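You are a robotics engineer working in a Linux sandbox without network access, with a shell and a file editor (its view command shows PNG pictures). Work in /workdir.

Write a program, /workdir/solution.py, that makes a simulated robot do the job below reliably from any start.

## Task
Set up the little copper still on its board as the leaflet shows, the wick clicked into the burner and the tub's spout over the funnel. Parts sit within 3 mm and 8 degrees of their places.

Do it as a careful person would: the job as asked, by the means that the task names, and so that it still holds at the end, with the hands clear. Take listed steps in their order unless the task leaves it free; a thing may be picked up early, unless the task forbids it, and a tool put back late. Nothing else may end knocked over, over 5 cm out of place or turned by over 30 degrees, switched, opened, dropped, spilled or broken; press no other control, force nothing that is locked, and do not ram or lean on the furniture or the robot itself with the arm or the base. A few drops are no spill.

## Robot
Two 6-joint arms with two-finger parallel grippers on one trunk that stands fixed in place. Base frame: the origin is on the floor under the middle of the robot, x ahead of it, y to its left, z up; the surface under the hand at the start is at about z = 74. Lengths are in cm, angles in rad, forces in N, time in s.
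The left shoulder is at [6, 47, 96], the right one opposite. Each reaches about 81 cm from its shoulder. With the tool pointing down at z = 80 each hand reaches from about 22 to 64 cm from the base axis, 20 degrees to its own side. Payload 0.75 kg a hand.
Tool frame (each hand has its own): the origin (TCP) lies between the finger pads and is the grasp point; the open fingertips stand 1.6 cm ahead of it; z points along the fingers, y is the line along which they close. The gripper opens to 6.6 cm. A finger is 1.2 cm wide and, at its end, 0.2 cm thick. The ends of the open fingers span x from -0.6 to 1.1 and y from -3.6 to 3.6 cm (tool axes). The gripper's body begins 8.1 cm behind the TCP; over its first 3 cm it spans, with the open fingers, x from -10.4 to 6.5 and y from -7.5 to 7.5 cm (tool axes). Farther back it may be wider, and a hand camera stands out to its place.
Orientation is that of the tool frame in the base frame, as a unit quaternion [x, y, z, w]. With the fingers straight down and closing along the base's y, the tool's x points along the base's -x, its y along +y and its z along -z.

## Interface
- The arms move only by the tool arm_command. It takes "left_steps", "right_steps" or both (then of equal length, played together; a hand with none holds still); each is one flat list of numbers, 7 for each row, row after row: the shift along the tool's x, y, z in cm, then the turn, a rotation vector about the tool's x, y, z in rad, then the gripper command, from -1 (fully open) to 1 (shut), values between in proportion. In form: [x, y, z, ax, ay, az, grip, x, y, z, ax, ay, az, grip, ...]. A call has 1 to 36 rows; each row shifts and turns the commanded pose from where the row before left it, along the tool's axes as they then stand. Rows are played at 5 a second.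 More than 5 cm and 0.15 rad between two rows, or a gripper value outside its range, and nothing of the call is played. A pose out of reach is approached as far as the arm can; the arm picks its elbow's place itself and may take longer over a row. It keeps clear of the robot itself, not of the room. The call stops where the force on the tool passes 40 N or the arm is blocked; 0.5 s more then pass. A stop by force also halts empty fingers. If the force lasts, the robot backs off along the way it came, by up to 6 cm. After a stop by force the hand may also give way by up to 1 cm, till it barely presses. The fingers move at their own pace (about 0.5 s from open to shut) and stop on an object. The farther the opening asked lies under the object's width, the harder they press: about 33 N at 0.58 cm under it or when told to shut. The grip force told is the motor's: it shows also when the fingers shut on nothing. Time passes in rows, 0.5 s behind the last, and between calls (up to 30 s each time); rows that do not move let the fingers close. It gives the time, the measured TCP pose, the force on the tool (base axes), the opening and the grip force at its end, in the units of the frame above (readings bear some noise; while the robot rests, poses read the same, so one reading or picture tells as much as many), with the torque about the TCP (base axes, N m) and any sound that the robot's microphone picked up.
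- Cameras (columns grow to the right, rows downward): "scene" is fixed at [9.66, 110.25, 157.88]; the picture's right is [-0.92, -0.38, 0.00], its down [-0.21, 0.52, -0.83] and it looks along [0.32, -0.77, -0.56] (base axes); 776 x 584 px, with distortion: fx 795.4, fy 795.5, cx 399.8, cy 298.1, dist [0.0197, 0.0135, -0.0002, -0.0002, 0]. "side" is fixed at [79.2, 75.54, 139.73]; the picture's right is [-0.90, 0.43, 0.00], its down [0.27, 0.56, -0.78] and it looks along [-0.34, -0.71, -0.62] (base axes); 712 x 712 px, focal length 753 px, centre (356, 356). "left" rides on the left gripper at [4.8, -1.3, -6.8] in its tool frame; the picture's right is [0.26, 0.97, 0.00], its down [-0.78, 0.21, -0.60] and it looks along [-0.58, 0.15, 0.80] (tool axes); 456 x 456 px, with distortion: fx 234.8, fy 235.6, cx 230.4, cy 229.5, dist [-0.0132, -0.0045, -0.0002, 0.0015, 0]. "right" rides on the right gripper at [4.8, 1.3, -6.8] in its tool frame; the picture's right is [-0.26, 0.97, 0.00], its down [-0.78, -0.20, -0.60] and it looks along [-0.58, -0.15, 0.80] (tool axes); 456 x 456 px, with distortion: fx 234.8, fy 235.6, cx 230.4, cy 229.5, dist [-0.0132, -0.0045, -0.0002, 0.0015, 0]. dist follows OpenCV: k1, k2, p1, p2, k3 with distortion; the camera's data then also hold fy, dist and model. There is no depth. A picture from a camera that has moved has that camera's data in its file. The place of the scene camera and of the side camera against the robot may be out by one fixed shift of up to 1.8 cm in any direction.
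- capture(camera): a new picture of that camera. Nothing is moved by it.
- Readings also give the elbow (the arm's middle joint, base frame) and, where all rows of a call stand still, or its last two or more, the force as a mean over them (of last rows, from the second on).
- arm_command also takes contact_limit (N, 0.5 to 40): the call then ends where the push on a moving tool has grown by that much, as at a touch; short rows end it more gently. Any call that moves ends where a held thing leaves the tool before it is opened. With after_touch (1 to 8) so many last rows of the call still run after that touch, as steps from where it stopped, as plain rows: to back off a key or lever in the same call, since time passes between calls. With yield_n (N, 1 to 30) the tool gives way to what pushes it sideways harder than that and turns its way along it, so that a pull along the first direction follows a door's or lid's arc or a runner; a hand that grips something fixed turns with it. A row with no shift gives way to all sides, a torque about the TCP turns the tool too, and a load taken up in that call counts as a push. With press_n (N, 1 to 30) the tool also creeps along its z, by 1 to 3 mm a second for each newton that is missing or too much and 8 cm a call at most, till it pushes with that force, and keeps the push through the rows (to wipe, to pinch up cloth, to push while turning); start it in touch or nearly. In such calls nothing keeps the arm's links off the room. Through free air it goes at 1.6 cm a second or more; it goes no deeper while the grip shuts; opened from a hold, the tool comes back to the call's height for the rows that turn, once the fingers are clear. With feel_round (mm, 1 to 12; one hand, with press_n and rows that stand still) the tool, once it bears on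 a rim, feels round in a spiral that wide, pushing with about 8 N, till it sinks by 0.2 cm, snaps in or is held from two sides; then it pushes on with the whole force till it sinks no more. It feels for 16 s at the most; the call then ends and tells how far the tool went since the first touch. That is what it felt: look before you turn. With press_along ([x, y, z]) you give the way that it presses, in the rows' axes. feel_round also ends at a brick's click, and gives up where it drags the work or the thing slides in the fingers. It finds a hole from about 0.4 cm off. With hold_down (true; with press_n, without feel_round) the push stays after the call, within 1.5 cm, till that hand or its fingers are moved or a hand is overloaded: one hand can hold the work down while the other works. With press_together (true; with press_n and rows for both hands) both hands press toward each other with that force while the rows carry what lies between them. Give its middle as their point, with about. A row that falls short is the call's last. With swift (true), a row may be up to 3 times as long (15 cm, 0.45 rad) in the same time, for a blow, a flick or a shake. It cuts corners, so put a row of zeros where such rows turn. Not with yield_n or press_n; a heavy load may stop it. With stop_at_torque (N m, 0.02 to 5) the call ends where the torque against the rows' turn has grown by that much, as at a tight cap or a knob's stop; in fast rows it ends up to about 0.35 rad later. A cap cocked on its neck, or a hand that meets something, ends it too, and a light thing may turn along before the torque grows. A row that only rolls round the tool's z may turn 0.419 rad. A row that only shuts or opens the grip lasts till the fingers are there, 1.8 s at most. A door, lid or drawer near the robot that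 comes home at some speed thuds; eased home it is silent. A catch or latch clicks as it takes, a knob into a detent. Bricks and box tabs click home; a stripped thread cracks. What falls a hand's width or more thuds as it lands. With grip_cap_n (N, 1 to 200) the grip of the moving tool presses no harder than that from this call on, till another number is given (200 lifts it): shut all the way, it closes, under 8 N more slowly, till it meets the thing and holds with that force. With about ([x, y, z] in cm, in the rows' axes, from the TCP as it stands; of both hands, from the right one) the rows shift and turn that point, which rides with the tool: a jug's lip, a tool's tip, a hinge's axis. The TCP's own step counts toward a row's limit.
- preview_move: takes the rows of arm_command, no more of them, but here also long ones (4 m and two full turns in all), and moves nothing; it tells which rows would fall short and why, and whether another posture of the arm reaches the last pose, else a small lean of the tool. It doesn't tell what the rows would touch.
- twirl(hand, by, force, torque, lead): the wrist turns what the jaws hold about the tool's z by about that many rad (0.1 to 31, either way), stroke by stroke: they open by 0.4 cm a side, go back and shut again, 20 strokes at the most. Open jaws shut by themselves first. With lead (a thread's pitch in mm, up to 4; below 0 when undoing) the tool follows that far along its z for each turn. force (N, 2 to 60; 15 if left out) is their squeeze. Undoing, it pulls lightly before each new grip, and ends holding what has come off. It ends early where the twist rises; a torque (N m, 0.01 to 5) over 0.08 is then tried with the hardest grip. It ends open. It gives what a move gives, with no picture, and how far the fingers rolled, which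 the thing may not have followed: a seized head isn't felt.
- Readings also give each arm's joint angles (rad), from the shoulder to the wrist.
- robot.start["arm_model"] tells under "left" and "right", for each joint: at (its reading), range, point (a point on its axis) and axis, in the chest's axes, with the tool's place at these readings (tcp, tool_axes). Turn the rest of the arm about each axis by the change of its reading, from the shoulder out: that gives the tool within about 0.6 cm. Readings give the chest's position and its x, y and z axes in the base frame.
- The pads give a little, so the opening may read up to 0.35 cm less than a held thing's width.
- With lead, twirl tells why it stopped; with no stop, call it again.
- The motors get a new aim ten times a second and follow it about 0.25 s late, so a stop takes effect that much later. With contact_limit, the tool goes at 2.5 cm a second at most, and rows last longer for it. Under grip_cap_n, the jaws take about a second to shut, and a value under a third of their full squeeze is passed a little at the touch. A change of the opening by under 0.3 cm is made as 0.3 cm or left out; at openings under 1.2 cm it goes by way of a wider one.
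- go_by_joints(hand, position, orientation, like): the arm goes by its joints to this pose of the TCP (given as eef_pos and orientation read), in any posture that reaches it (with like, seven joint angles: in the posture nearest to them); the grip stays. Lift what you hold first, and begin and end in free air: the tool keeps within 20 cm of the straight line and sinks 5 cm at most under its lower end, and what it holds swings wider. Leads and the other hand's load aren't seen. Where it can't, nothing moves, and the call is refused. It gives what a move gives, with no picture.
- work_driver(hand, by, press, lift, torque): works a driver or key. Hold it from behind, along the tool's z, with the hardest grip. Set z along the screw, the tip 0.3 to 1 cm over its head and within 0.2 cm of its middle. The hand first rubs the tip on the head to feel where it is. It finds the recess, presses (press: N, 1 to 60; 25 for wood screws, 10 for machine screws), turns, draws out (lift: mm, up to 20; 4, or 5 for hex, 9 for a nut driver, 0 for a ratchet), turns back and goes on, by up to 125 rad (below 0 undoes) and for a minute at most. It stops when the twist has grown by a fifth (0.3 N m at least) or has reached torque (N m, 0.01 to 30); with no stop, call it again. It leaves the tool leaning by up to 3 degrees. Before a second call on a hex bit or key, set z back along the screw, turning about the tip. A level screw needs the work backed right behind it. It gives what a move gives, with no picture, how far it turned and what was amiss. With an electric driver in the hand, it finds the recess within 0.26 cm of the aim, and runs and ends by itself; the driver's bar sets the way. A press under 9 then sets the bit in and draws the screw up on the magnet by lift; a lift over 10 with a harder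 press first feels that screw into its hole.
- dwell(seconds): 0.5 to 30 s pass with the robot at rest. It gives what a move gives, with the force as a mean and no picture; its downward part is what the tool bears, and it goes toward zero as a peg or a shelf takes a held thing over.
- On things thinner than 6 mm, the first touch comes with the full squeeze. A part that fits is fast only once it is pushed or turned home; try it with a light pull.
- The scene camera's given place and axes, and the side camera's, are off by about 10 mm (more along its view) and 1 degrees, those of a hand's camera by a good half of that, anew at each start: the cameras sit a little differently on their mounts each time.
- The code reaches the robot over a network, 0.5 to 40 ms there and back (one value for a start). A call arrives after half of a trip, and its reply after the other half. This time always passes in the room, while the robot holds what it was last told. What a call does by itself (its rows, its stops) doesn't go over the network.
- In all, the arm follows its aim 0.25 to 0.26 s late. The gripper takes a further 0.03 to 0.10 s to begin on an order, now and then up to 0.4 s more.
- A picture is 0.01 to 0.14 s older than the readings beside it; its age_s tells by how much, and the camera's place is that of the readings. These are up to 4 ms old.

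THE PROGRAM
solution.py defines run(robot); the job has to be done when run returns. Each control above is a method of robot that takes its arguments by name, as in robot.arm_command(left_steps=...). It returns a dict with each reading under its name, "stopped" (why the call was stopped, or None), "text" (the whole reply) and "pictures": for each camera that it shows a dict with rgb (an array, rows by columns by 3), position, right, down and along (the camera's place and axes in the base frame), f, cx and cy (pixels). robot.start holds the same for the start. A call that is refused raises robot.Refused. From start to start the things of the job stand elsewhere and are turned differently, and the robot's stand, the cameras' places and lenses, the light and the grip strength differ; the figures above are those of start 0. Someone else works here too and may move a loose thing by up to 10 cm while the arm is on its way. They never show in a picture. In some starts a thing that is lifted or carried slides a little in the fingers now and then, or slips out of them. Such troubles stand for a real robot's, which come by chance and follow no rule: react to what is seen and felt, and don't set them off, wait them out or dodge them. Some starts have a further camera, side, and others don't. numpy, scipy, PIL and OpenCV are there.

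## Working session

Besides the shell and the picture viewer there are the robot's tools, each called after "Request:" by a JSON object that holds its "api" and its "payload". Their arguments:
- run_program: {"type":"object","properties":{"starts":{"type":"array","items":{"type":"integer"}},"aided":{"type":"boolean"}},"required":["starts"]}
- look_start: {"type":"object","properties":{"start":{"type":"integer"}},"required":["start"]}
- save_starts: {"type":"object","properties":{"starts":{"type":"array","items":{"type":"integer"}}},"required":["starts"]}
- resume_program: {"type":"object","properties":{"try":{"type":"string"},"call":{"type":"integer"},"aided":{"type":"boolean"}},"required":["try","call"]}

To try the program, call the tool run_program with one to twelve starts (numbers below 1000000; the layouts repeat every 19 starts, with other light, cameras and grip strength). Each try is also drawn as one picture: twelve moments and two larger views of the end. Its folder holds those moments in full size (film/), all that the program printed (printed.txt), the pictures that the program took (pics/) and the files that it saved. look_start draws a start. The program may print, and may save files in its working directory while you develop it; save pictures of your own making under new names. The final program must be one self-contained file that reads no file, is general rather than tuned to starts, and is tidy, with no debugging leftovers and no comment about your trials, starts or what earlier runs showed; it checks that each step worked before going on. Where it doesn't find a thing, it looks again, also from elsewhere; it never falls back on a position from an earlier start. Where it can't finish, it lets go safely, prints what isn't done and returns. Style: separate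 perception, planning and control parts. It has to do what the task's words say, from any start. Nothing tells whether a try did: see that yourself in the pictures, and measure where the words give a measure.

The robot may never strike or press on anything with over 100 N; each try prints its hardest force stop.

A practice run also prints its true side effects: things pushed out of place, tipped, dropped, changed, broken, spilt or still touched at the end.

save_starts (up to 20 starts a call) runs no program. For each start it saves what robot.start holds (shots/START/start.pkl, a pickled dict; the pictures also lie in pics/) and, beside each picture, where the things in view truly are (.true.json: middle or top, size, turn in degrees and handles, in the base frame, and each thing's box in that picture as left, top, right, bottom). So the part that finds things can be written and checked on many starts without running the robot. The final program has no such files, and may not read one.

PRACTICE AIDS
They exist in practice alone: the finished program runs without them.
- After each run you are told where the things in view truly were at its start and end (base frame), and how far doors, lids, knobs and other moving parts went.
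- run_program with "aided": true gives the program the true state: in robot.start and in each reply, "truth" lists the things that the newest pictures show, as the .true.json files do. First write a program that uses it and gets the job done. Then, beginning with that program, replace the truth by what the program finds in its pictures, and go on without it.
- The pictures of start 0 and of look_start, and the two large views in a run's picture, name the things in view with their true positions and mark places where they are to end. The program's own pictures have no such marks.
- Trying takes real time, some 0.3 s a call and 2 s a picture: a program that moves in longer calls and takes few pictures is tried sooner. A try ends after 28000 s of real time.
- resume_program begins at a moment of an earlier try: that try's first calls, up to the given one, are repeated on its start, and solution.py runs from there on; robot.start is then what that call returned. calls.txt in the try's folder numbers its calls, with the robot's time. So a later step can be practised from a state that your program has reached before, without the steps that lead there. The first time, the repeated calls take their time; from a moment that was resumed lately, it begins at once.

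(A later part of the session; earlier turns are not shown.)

View /workdir/v/a.png

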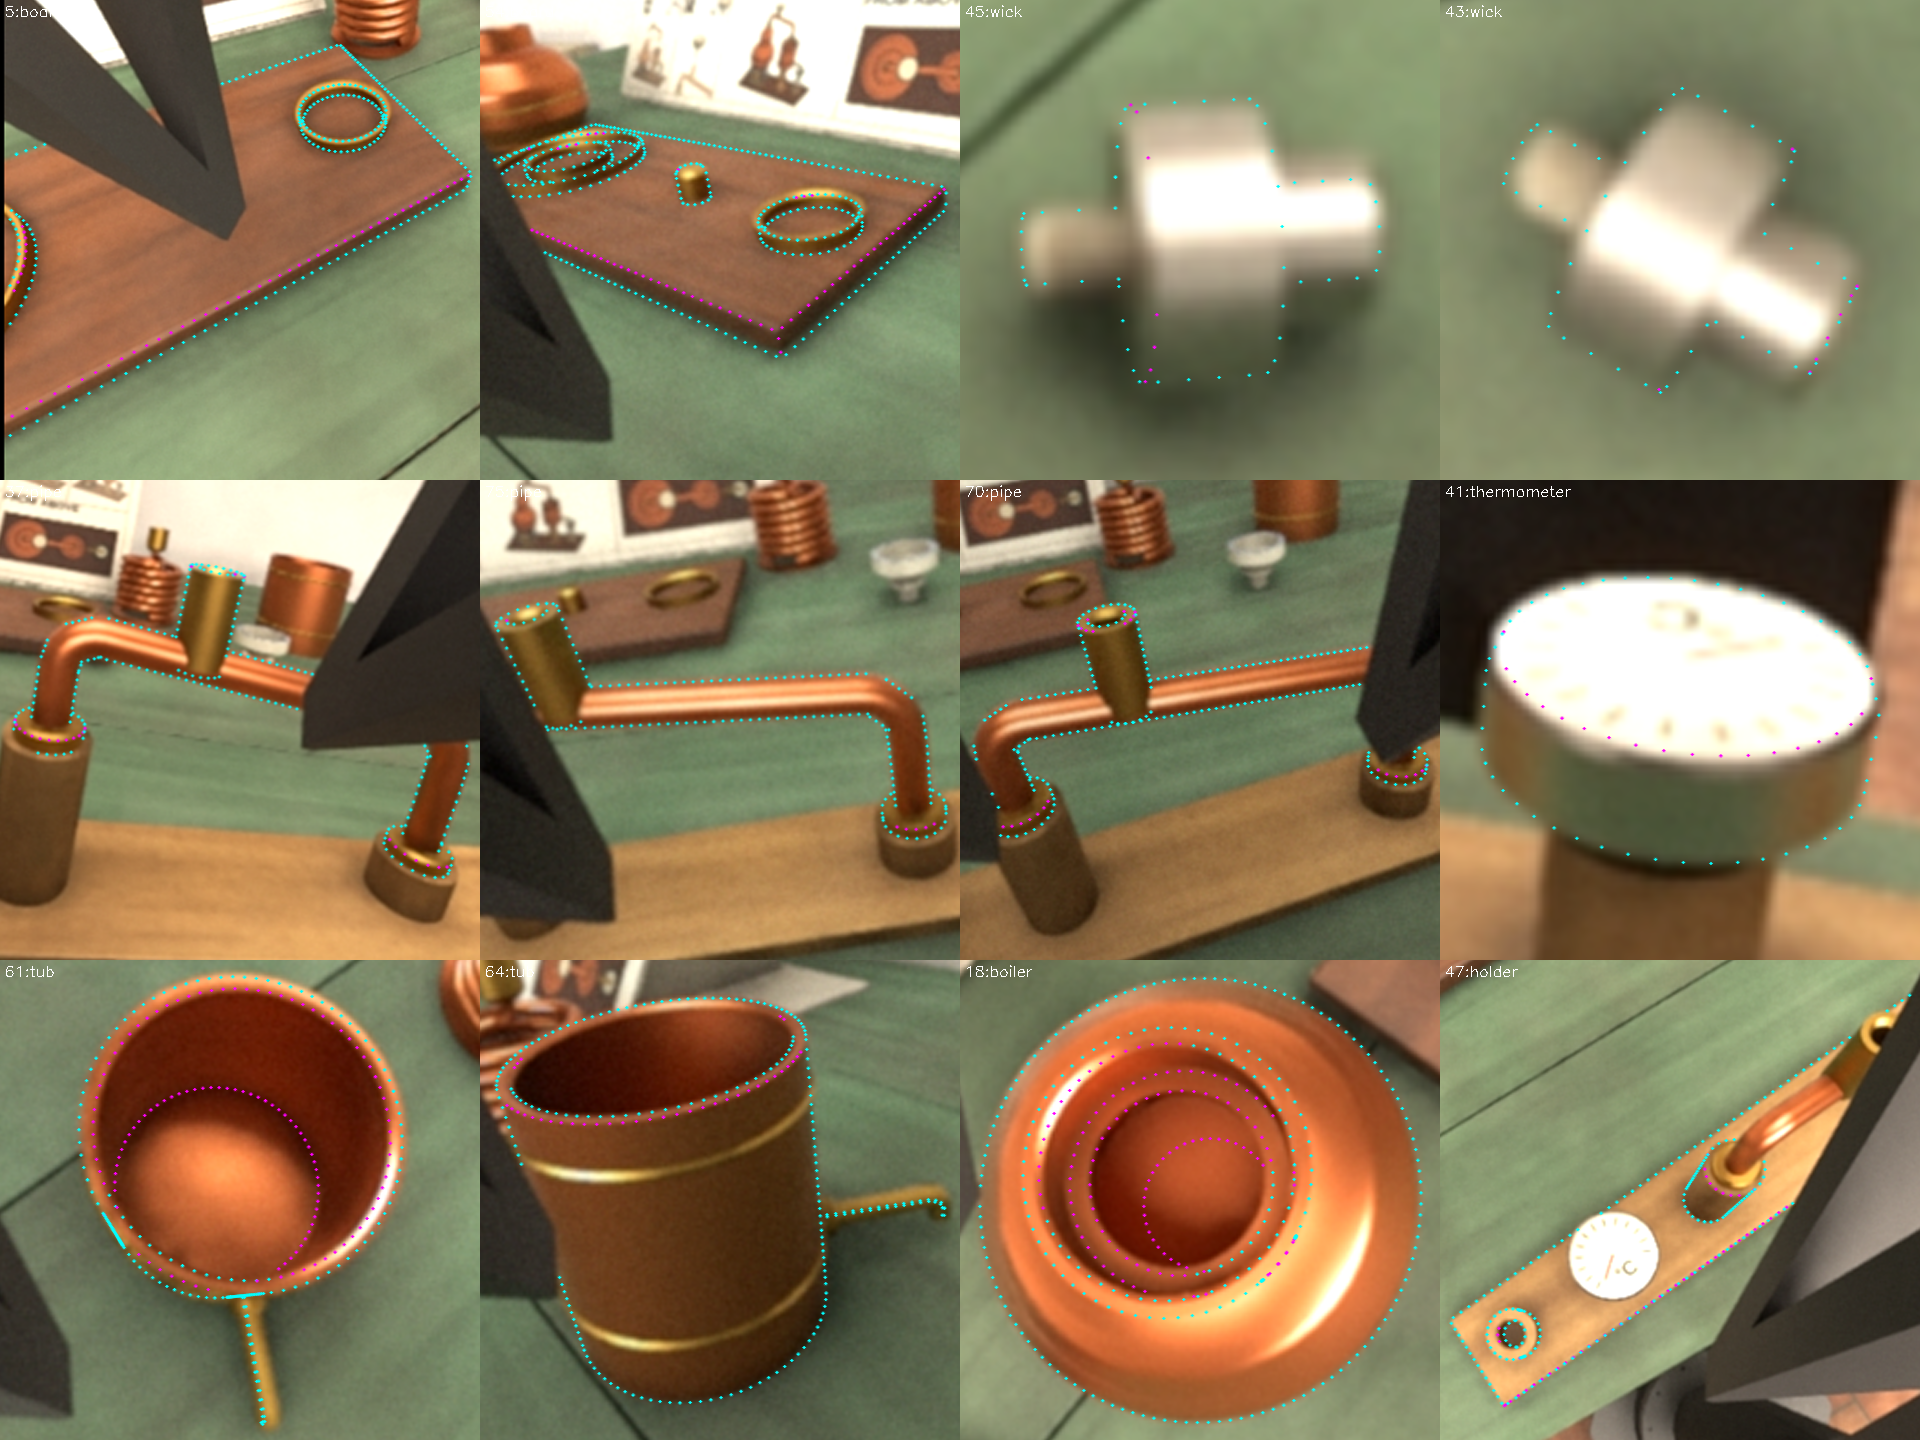

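```bash
cd /workdir && ls -la . src dev runs | head -100
```

```text
.:
total 44
drwxr-xr-x  9 agent agent 4096 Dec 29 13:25 .
drwxr-xr-x 22 root  root  4096 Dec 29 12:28 ..
drwxr-xr-x  3 agent agent 4096 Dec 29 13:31 dev
drwxr-xr-x  2 agent agent 4096 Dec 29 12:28 pics
drwxr-xr-x  9 agent agent 4096 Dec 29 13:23 runs
drwxr-xr-x 21 agent agent 4096 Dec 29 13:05 shots
-rw-r--r--  1 agent agent  965 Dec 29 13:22 solution.py
drwxr-xr-x  2 agent agent 4096 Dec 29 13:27 src
drwxr-xr-x  3 agent agent 4096 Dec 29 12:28 start0
drwxr-xr-x  2 agent agent 4096 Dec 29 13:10 v

dev:
total 164904
drwxr-xr-x 3 agent agent      4096 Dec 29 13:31 .
drwxr-xr-x 9 agent agent      4096 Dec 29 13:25 ..
drwxr-xr-x 2 agent agent      4096 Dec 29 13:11 __pycache__
-rw-r--r-- 1 agent agent    241885 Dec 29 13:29 ba1.pkl
-rw-r--r-- 1 agent agent      1375 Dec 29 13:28 ba1.py
-rw-r--r-- 1 agent agent     52074 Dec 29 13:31 ba2.pkl
-rw-r--r-- 1 agent agent      3084 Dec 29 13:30 ba2.py
-rw-r--r-- 1 agent agent       765 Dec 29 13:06 base0.py
-rw-r--r-- 1 agent agent 168469950 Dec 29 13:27 fing.pkl
-rw-r--r-- 1 agent agent      1444 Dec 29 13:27 fing1.py
-rw-r--r-- 1 agent agent      7126 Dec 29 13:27 fing2.pkl
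-rw-r--r-- 1 agent agent      2236 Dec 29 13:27 fing2.py
-rw-r--r-- 1 agent agent      5337 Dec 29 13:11 kin.py
-rw-r--r-- 1 agent agent      2607 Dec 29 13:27 lib.py
-rw-r--r-- 1 agent agent      3421 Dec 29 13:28 models0.py
-rw-r--r-- 1 agent agent       742 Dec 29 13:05 montage.py
-rw-r--r-- 1 agent agent      1415 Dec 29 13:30 partlib.py
-rw-r--r-- 1 agent agent      2596 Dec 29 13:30 parts.txt
-rw-r--r-- 1 agent agent      2764 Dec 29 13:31 parts_fit.txt
-rw-r--r-- 1 agent agent       773 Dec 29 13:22 plot.py
-rw-r--r-- 1 agent agent       662 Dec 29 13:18 sheet.py
-rw-r--r-- 1 agent agent       831 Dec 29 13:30 show2.py

runs:
total 36
drwxr-xr-x 9 agent agent 4096 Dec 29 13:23 .
drwxr-xr-x 9 agent agent 4096 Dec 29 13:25 ..
drwxr-xr-x 4 agent agent 4096 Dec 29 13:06 002_start0
drwxr-xr-x 4 agent agent 4096 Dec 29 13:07 003_start0
drwxr-xr-x 4 agent agent 4096 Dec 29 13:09 004_start12
drwxr-xr-x 4 agent agent 4096 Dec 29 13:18 005_start10
drwxr-xr-x 4 agent agent 4096 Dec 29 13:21 006_start0
drwxr-xr-x 4 agent agent 4096 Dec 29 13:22 007_start0
drwxr-xr-x 4 agent agent 4096 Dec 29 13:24 008_start0

src:
total 28
drwxr-xr-x 2 agent agent 4096 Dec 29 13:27 .
drwxr-xr-x 9 agent agent 4096 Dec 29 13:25 ..
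-rw-r--r-- 1 agent agent 2511 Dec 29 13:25 a_geometry.py
-rw-r--r-- 1 agent agent 7075 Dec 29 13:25 b_shapes.py
-rw-r--r-- 1 agent agent 6720 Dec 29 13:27 d_picture.py
```

```bash
cd /workdir && cat src/a_geometry.py src/b_shapes.py src/d_picture.py
```

```text
import time

import cv2
import numpy as np
from scipy.spatial import ConvexHull, cKDTree
from scipy.spatial.transform import Rotation

# =====================================================================================
# Geometry (cm, rad; a pose is a 4 x 4 matrix, a twist is [shift, turn] about the origin)
# =====================================================================================

UP = np.array([0.0, 0.0, 1.0])
DEG = np.pi / 180


def unit(v):
    v = np.asarray(v, float)
    return v / (np.linalg.norm(v, axis=-1, keepdims=True) + 1e-12)


def wrap(angle):
    return (angle + np.pi) % (2 * np.pi) - np.pi


def rot_y(a):
    c, s = np.cos(a), np.sin(a)
    return np.array([[c, 0, s], [0, 1, 0], [-s, 0, c]])


def rot_z(a):
    c, s = np.cos(a), np.sin(a)
    return np.array([[c, -s, 0], [s, c, 0], [0, 0, 1]])


def skew(v):
    return np.array([[0, -v[2], v[1]], [v[2], 0, -v[0]], [-v[1], v[0], 0]])


def rot_exp(v):
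    return cv2.Rodrigues(np.array(v, float))[0]


def rot_log(rotation):
    return Rotation.from_matrix(rotation).as_rotvec()


def rot_onto(axis, start=UP):
    """The shortest turn that takes the direction start to the direction axis."""
    axis, start = unit(axis), unit(start)
    cross = np.cross(start, axis)
    if np.linalg.norm(cross) < 1e-9:
        return np.eye(3) if axis @ start > 0 else rot_y(np.pi)
    return rot_exp(unit(cross) * np.arctan2(np.linalg.norm(cross), axis @ start))


def pose(position=(0, 0, 0), rotation=None):
    result = np.eye(4)
    result[:3, 3] = position
    if rotation is not None:
        result[:3, :3] = rotation
    return result


def inverse(a):
    return pose(-a[:3, :3].T @ a[:3, 3], a[:3, :3].T)


def apply(a, points):
    return np.asarray(points, float) @ a[:3, :3].T + a[:3, 3]


def shifted(a, shift):
    return pose(a[:3, 3] + shift, a[:3, :3])


def nudged(a, step):
    """The pose a, shifted by step[:3] and turned about its own origin by step[3:]."""
    return pose(a[:3, 3] + step[:3], rot_exp(step[3:]) @ a[:3, :3])


def difference(a, b):
    """The step that nudges pose b to pose a."""
    return np.r_[a[:3, 3] - b[:3, 3], rot_log(a[:3, :3] @ b[:3, :3].T)]


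def adjoint(origin, axes=None):
    """Maps a step about origin, given in these axes, to a twist."""
    axes = np.eye(3) if axes is None else axes
    result = np.zeros((6, 6))
    result[:3, :3] = result[3:, 3:] = axes
    result[:3, 3:] = skew(origin) @ axes
    return result


def heading(v):
    return np.arctan2(v[1], v[0])

# =====================================================================================
# Solids: each can list its edges as seen from a point, and be hit by rays
# =====================================================================================


class Lathe:
    """An outline of (radius, height) points, counter-clockwise, turned round its z axis."""

    def __init__(self, outline, paint, place=None, rims=True, flanks=True):
        self.outline = np.array(outline, float)
        self.paint, self.rims, self.flanks = paint, rims, flanks
        self.place = pose() if place is None else place
        self.start = self.outline
        self.run = np.roll(self.outline, -1, axis=0) - self.outline
        self.normal = unit(self.run[:, ::-1] * [1, -1])
        self.solid = self.start[:, 0] + np.abs(self.run[:, 0]) > 1e-6
        low, high = self.outline[:, 1].min(), self.outline[:, 1].max()
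        self.middle = np.array([0, 0, (low + high) / 2])
        self.reach = np.hypot(self.outline[:, 0].max(), (high - low) / 2)

    def edges(self, eye, spacing):
        """Points, tangents, outward directions and whether each is on a contour."""
        found = []
        before = np.roll(self.normal, 1, axis=0)
        for (r, z), n0, n1 in zip(self.outline, before, self.normal):
            if r < 1e-6 or not self.rims:
                continue
            count = int(np.clip(2 * np.pi * r / spacing, 12, 160))
            angle = (np.arange(count) + 0.37) * 2 * np.pi / count
            out = np.c_[np.cos(angle), np.sin(angle), np.zeros(count)]
            points = r * out + z * UP
            view = unit(eye - points)
            face0, face1 = ((view * (n[0] * out + n[1] * UP)).sum(1) > 0 for n in (n0, n1))
            contour = (face0 != face1) & (n0[0] * n1[1] - n0[1] * n1[0] > 0)
            keep = contour | (face0 & face1 & (n0 @ n1 < 0.8))
            mean = unit(n0 + n1)
            found.append([a[keep] for a in (points, np.cross(UP, out), mean[0] * out + mean[1] * UP, contour)])
        for (r, z), run, n in zip(self.start[self.solid], self.run[self.solid], self.normal[self.solid]):
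            length = np.linalg.norm(run)
            if n[0] < 0.05 or length < 0.4 * spacing or not self.flanks:
                continue
            cosine = (r - n[1] * (eye[2] - z) / n[0]) / (np.hypot(eye[0], eye[1]) + 1e-9)
            if abs(cosine) >= 1:
                continue
            count = int(np.ceil(length / spacing))
            along = ((np.arange(count) + 0.5) / count)[:, None]
            for side in (-1, 1):
                out = rot_z(heading(eye) + side * np.arccos(cosine))[:, 0]
                line = run[0] * out + run[1] * UP
                ones = np.ones((count, 1))
                found.append([r * out + z * UP + along * line, ones * line / length,
                              ones * (n[0] * out + n[1] * UP), np.ones(count, bool)])
        return found

    def hit(self, eye, rays):
        """How far each ray goes before it meets the solid."""
        (r0, z0), (dr, dz) = self.start[self.solid].T, self.run[self.solid].T
        flat = np.abs(dz) < 1e-6
        slope = dr / np.where(flat, 1, dz)
        base, grow = r0 + slope * (eye[2] - z0), slope * rays[:, 2:]
        across, toward = (rays[:, :2] ** 2).sum(1)[:, None], (rays[:, :2] @ eye[:2])[:, None]
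        a, b, c = across - grow ** 2, toward - base * grow, eye[:2] @ eye[:2] - base ** 2
        with np.errstate(invalid="ignore", divide="ignore"):
            root = np.sqrt(b * b - a * c)
            best = np.full(len(rays), np.inf)
            for t in ((-b - root) / a, (-b + root) / a):
                part = (eye[2] + t * rays[:, 2:] - z0) / dz
                best = np.minimum(best, np.where((part >= 0) & (part <= 1) & (t > 0) & ~flat, t, np.inf).min(1))
            if flat.any():
                t = (z0[flat] - eye[2]) / rays[:, 2:]
                part = (np.sqrt(eye[:2] @ eye[:2] + 2 * t * toward + t * t * across) - r0[flat]) / dr[flat]
                best = np.minimum(best, np.where((part >= 0) & (part <= 1) & (t > 0), t, np.inf).min(1))
        return best


class Convex:
    """The convex hull of some corners; lines lists the edges that may be matched in pictures."""

    def __init__(self, corners, paint, lines=(), place=None):
        self.corners, self.paint = np.array(corners, float), paint
        self.lines = np.array(lines, float).reshape(-1, 2, 3)
        self.place = pose() if place is None else place
        self.planes = np.unique(ConvexHull(self.corners).equations.round(6), axis=0)
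        self.middle = (self.corners.min(0) + self.corners.max(0)) / 2
        self.reach = np.linalg.norm(self.corners - self.middle, axis=1).max()

    def edges(self, eye, spacing):
        found = []
        for a, b in self.lines:
            count = int(np.clip(np.linalg.norm(b - a) / spacing, 2, 70))
            faces = self.planes[np.argsort(-(self.planes @ np.r_[(a + b) / 2, 1]))[:2]]
            facing = faces @ np.r_[eye, 1] > 0
            ones = np.ones((count, 1))
            found.append([a + (np.arange(count)[:, None] + 0.5) / count * (b - a), ones * unit(b - a),
                          ones * unit(faces[:, :3].sum(0)), np.full(count, facing[0] != facing[1])])
        return found

    def hit(self, eye, rays):
        rate = rays @ self.planes[:, :3].T
        rate = np.where(np.abs(rate) < 1e-9, 1e-9, rate)
        t = -(self.planes @ np.r_[eye, 1]) / rate
        enter, leave = np.where(rate < 0, t, 0).max(1), np.where(rate > 0, t, np.inf).min(1)
        return np.where(enter < leave, enter, np.inf)


def block(low, high, paint, place=None):
    corners = np.array([[x, y, z] for x in (low[0], high[0]) for y in (low[1], high[1]) for z in (low[2], high[2])])
    lines = [(a, b) for i, a in enumerate(corners) for b in corners[:i] if (a != b).sum() == 1]
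    return Convex(corners, paint, lines, place)


def ring(inner, outer, low, high, paint, x=0.0):
    return Lathe([(inner, low), (outer, low), (outer, high), (inner, high)], paint, pose((x, 0, 0)))


def tube(path, radius, paint):
    """A round tube along a path of (x, z) points."""
    path = np.array([(x, 0, z) for x, z in path], float)
    return [Lathe([(0, 0), (radius, 0), (radius, length), (0, length)], paint, pose(a, rot_onto(b - a)), rims=False)
            for a, b, length in zip(path, path[1:], np.linalg.norm(np.diff(path, axis=0), axis=1))]


def cast(solids, eye, rays):
    """For (solid, pose) pairs and unit rays: the range of the first hit, and which pair it is on."""
    depth, which = np.full(len(rays), np.inf), np.full(len(rays), -1)
    for index, (solid, place) in enumerate(solids):
        to_middle = apply(place, solid.middle) - eye
        near = np.flatnonzero(to_middle @ to_middle - np.maximum(rays @ to_middle, 0) ** 2 < solid.reach ** 2)
        if len(near):
            t = solid.hit((eye - place[:3, 3]) @ place[:3, :3], rays[near] @ place[:3, :3])
            first = t < depth[near]
            depth[near[first]], which[near[first]] = t[first], index
    return depth, which

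# =====================================================================================
# Perception: pictures, and where a model's edges lie in them
# =====================================================================================

EDGE_COLOURS = np.array([[0.33, 0.33, 0.33], [0.75, -0.75, 0.0], [0.3, 0.3, -0.6]], np.float32)


class Picture:
    def __init__(self, camera, data):
        self.camera = camera
        self.rgb = np.asarray(data["rgb"])
        self.size = np.array(self.rgb.shape[1::-1])
        self.focal = np.array([data["f"], data.get("fy", data["f"])])
        self.centre = np.array([data["cx"], data["cy"]])
        self.dist = np.array(data.get("dist", np.zeros(5)), float)
        u, _, v = np.linalg.svd(np.c_[data["right"], data["down"], data["along"]])
        self.told = pose(data["position"], u @ v)
        self.contrast = cv2.GaussianBlur(self.rgb.astype(np.float32) @ EDGE_COLOURS.T, (0, 0), 0.5)

    def project(self, view, points):
        """Pixels of points for a camera at pose view; those out of the lens's range land far outside."""
        local = (np.asarray(points) - view[:3, 3]) @ view[:3, :3]
        x, y = np.moveaxis(local[..., :2] / np.maximum(local[..., 2:], 1e-3), -1, 0)
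        r2 = x * x + y * y
        k1, k2, p1, p2, k3 = self.dist
        gain = 1 + r2 * (k1 + r2 * (k2 + r2 * k3))
        bent = np.stack([x * gain + 2 * p1 * x * y + p2 * (r2 + 2 * x * x),
                         y * gain + 2 * p2 * x * y + p1 * (r2 + 2 * y * y)], -1)
        return np.where(((r2 < 3) & (local[..., 2] > 0.5))[..., None], bent * self.focal + self.centre, -1e4)

    def rays(self, view, pixels):
        matrix = np.array([[self.focal[0], 0, self.centre[0]], [0, self.focal[1], self.centre[1]], [0, 0, 1]])
        flat = cv2.undistortPoints(np.asarray(pixels, float).reshape(-1, 1, 2), matrix, self.dist).reshape(-1, 2)
        return unit(np.c_[flat, np.ones(len(flat))]) @ view[:3, :3].T

    def holds(self, pixels, border=3):
        return ((pixels > border) & (pixels < self.size - 1 - border)).all(-1)

    def edge_strength(self, pixels, normals, offsets):
        """The colour's slope across each edge point, at these offsets along its normal."""
        spots = pixels[:, None] + offsets[:, None] * normals[:, None]
        along = normals[:, None, ::-1] * [1, -1]
        slope = 0
        for side in (-1.3, 0, 1.3):
            for sign in (-1, 1):
                at = (spots + side * along + sign * 0.6 * normals[:, None]).astype(np.float32)
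                slope = slope + sign * cv2.remap(self.contrast, at, None, cv2.INTER_CUBIC,
                                                 borderMode=cv2.BORDER_REPLICATE)
        return np.linalg.norm(slope, axis=-1) / 3.6


class Outline:
    """The visible edge points of some bodies, each a list of solids with a pose."""

    def __init__(self, picture, view, bodies, wanted, step=4.0):
        self.picture = picture
        eye, focal = view[:3, 3], picture.focal[0]
        solids = [(solid, place @ solid.place) for shape, place in bodies.values() for solid in shape]
        found = []
        for index, name in enumerate(wanted):
            shape, body_place = bodies[name]
            for number, solid in enumerate(shape):
                place = body_place @ solid.place
                offset = apply(place, solid.middle) - eye
                distance = np.linalg.norm(offset)
                if offset @ view[:3, 2] < 0.55 * distance - solid.reach:
                    continue
                for points, tangents, outward, contour in solid.edges(apply(inverse(place), eye), step * distance / focal):
                    found.append(np.c_[apply(place, points), tangents @ place[:3, :3].T, outward @ place[:3, :3].T,
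                                       contour, np.full((len(points), 2), (index, number))])
        table = np.vstack(found + [np.zeros((0, 12))])
        table = table[picture.holds(picture.project(view, table[:, :3]))]
        sight = table[:, :3] + 0.03 * table[:, 6:9] - eye
        table = table[cast(solids, eye, unit(sight))[0] > np.linalg.norm(sight, axis=1) - 0.12]
        points = table[:, :3]
        pixels = picture.project(view, points)
        slopes = np.stack([picture.project(view, points + 0.01 * axis) - pixels for axis in np.eye(3)], -1) / 0.01
        normals = unit(np.einsum("nij,nj->ni", slopes, table[:, 3:6]))[:, ::-1] * [1, -1]
        contour = table[:, 9] > 0
        keep = ~self._crowded(pixels, normals, contour, step)
        self.points, self.pixels, self.normals, self.contour = points[keep], pixels[keep], normals[keep], contour[keep]
        self.body, self.solid = table[keep, 10].astype(int), table[keep, 11].astype(int)
        pull = np.einsum("ni,nij->nj", self.normals, slopes[keep])
        self.by_twist = np.c_[pull, np.cross(self.points, pull)]

    @staticmethod
    def _crowded(pixels, normals, contour, step):
        """Creases that run so close beside another edge that the picture blurs the two into one."""
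        crowded = np.zeros(len(pixels), bool)
        if len(pixels):
            a, b = cKDTree(pixels).query_pairs(step, output_type="ndarray").T
            gap = np.abs(((pixels[a] - pixels[b]) * normals[a]).sum(1))
            close = (np.abs((normals[a] * normals[b]).sum(1)) > 0.9) & (gap > 0.5) & (gap < 2.5)
            crowded[a[close]] = crowded[b[close]] = True
        return crowded & ~contour

    def candidates(self, reach, count=4):
        """For each point: the offsets of the strongest picture edges along its normal, and their worth."""
        if not len(self.pixels):
            return np.zeros((0, count)), np.zeros((0, count))
        offsets = np.arange(-reach - 0.5, reach + 0.6, 0.5)
        strength = self.picture.edge_strength(self.pixels, self.normals, offsets)
        left, middle, right = strength[:, :-2], strength[:, 1:-1], strength[:, 2:]
        peak = np.where((middle > left) & (middle >= right), middle, 0)
        where = offsets[1:-1] + 0.25 * (left - right) / np.minimum(left + right - 2 * middle, -1e-6) * (peak > 0)
        best = np.argsort(-peak, axis=1)[:, :count]
        peak, where = np.take_along_axis(peak, best, 1), np.take_along_axis(where, best, 1)
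        worth = peak ** 2 / (peak ** 2 + 4.0 ** 2) * np.sqrt(peak / (peak[:, :1] + 1e-6))
        return where, worth * np.where(self.contour, 1.0, 0.6)[:, None]


def soft_match(where, worth, moved, blur):
    """Each point's likely edge offset, and its weight, once the points have moved by so many pixels."""
    likely = worth * np.exp(-0.5 * ((where - moved[:, None]) / blur) ** 2)
    total = likely.sum(1)
    return (likely * where).sum(1) / (total + 1e-9), total / (total + 0.25)
```

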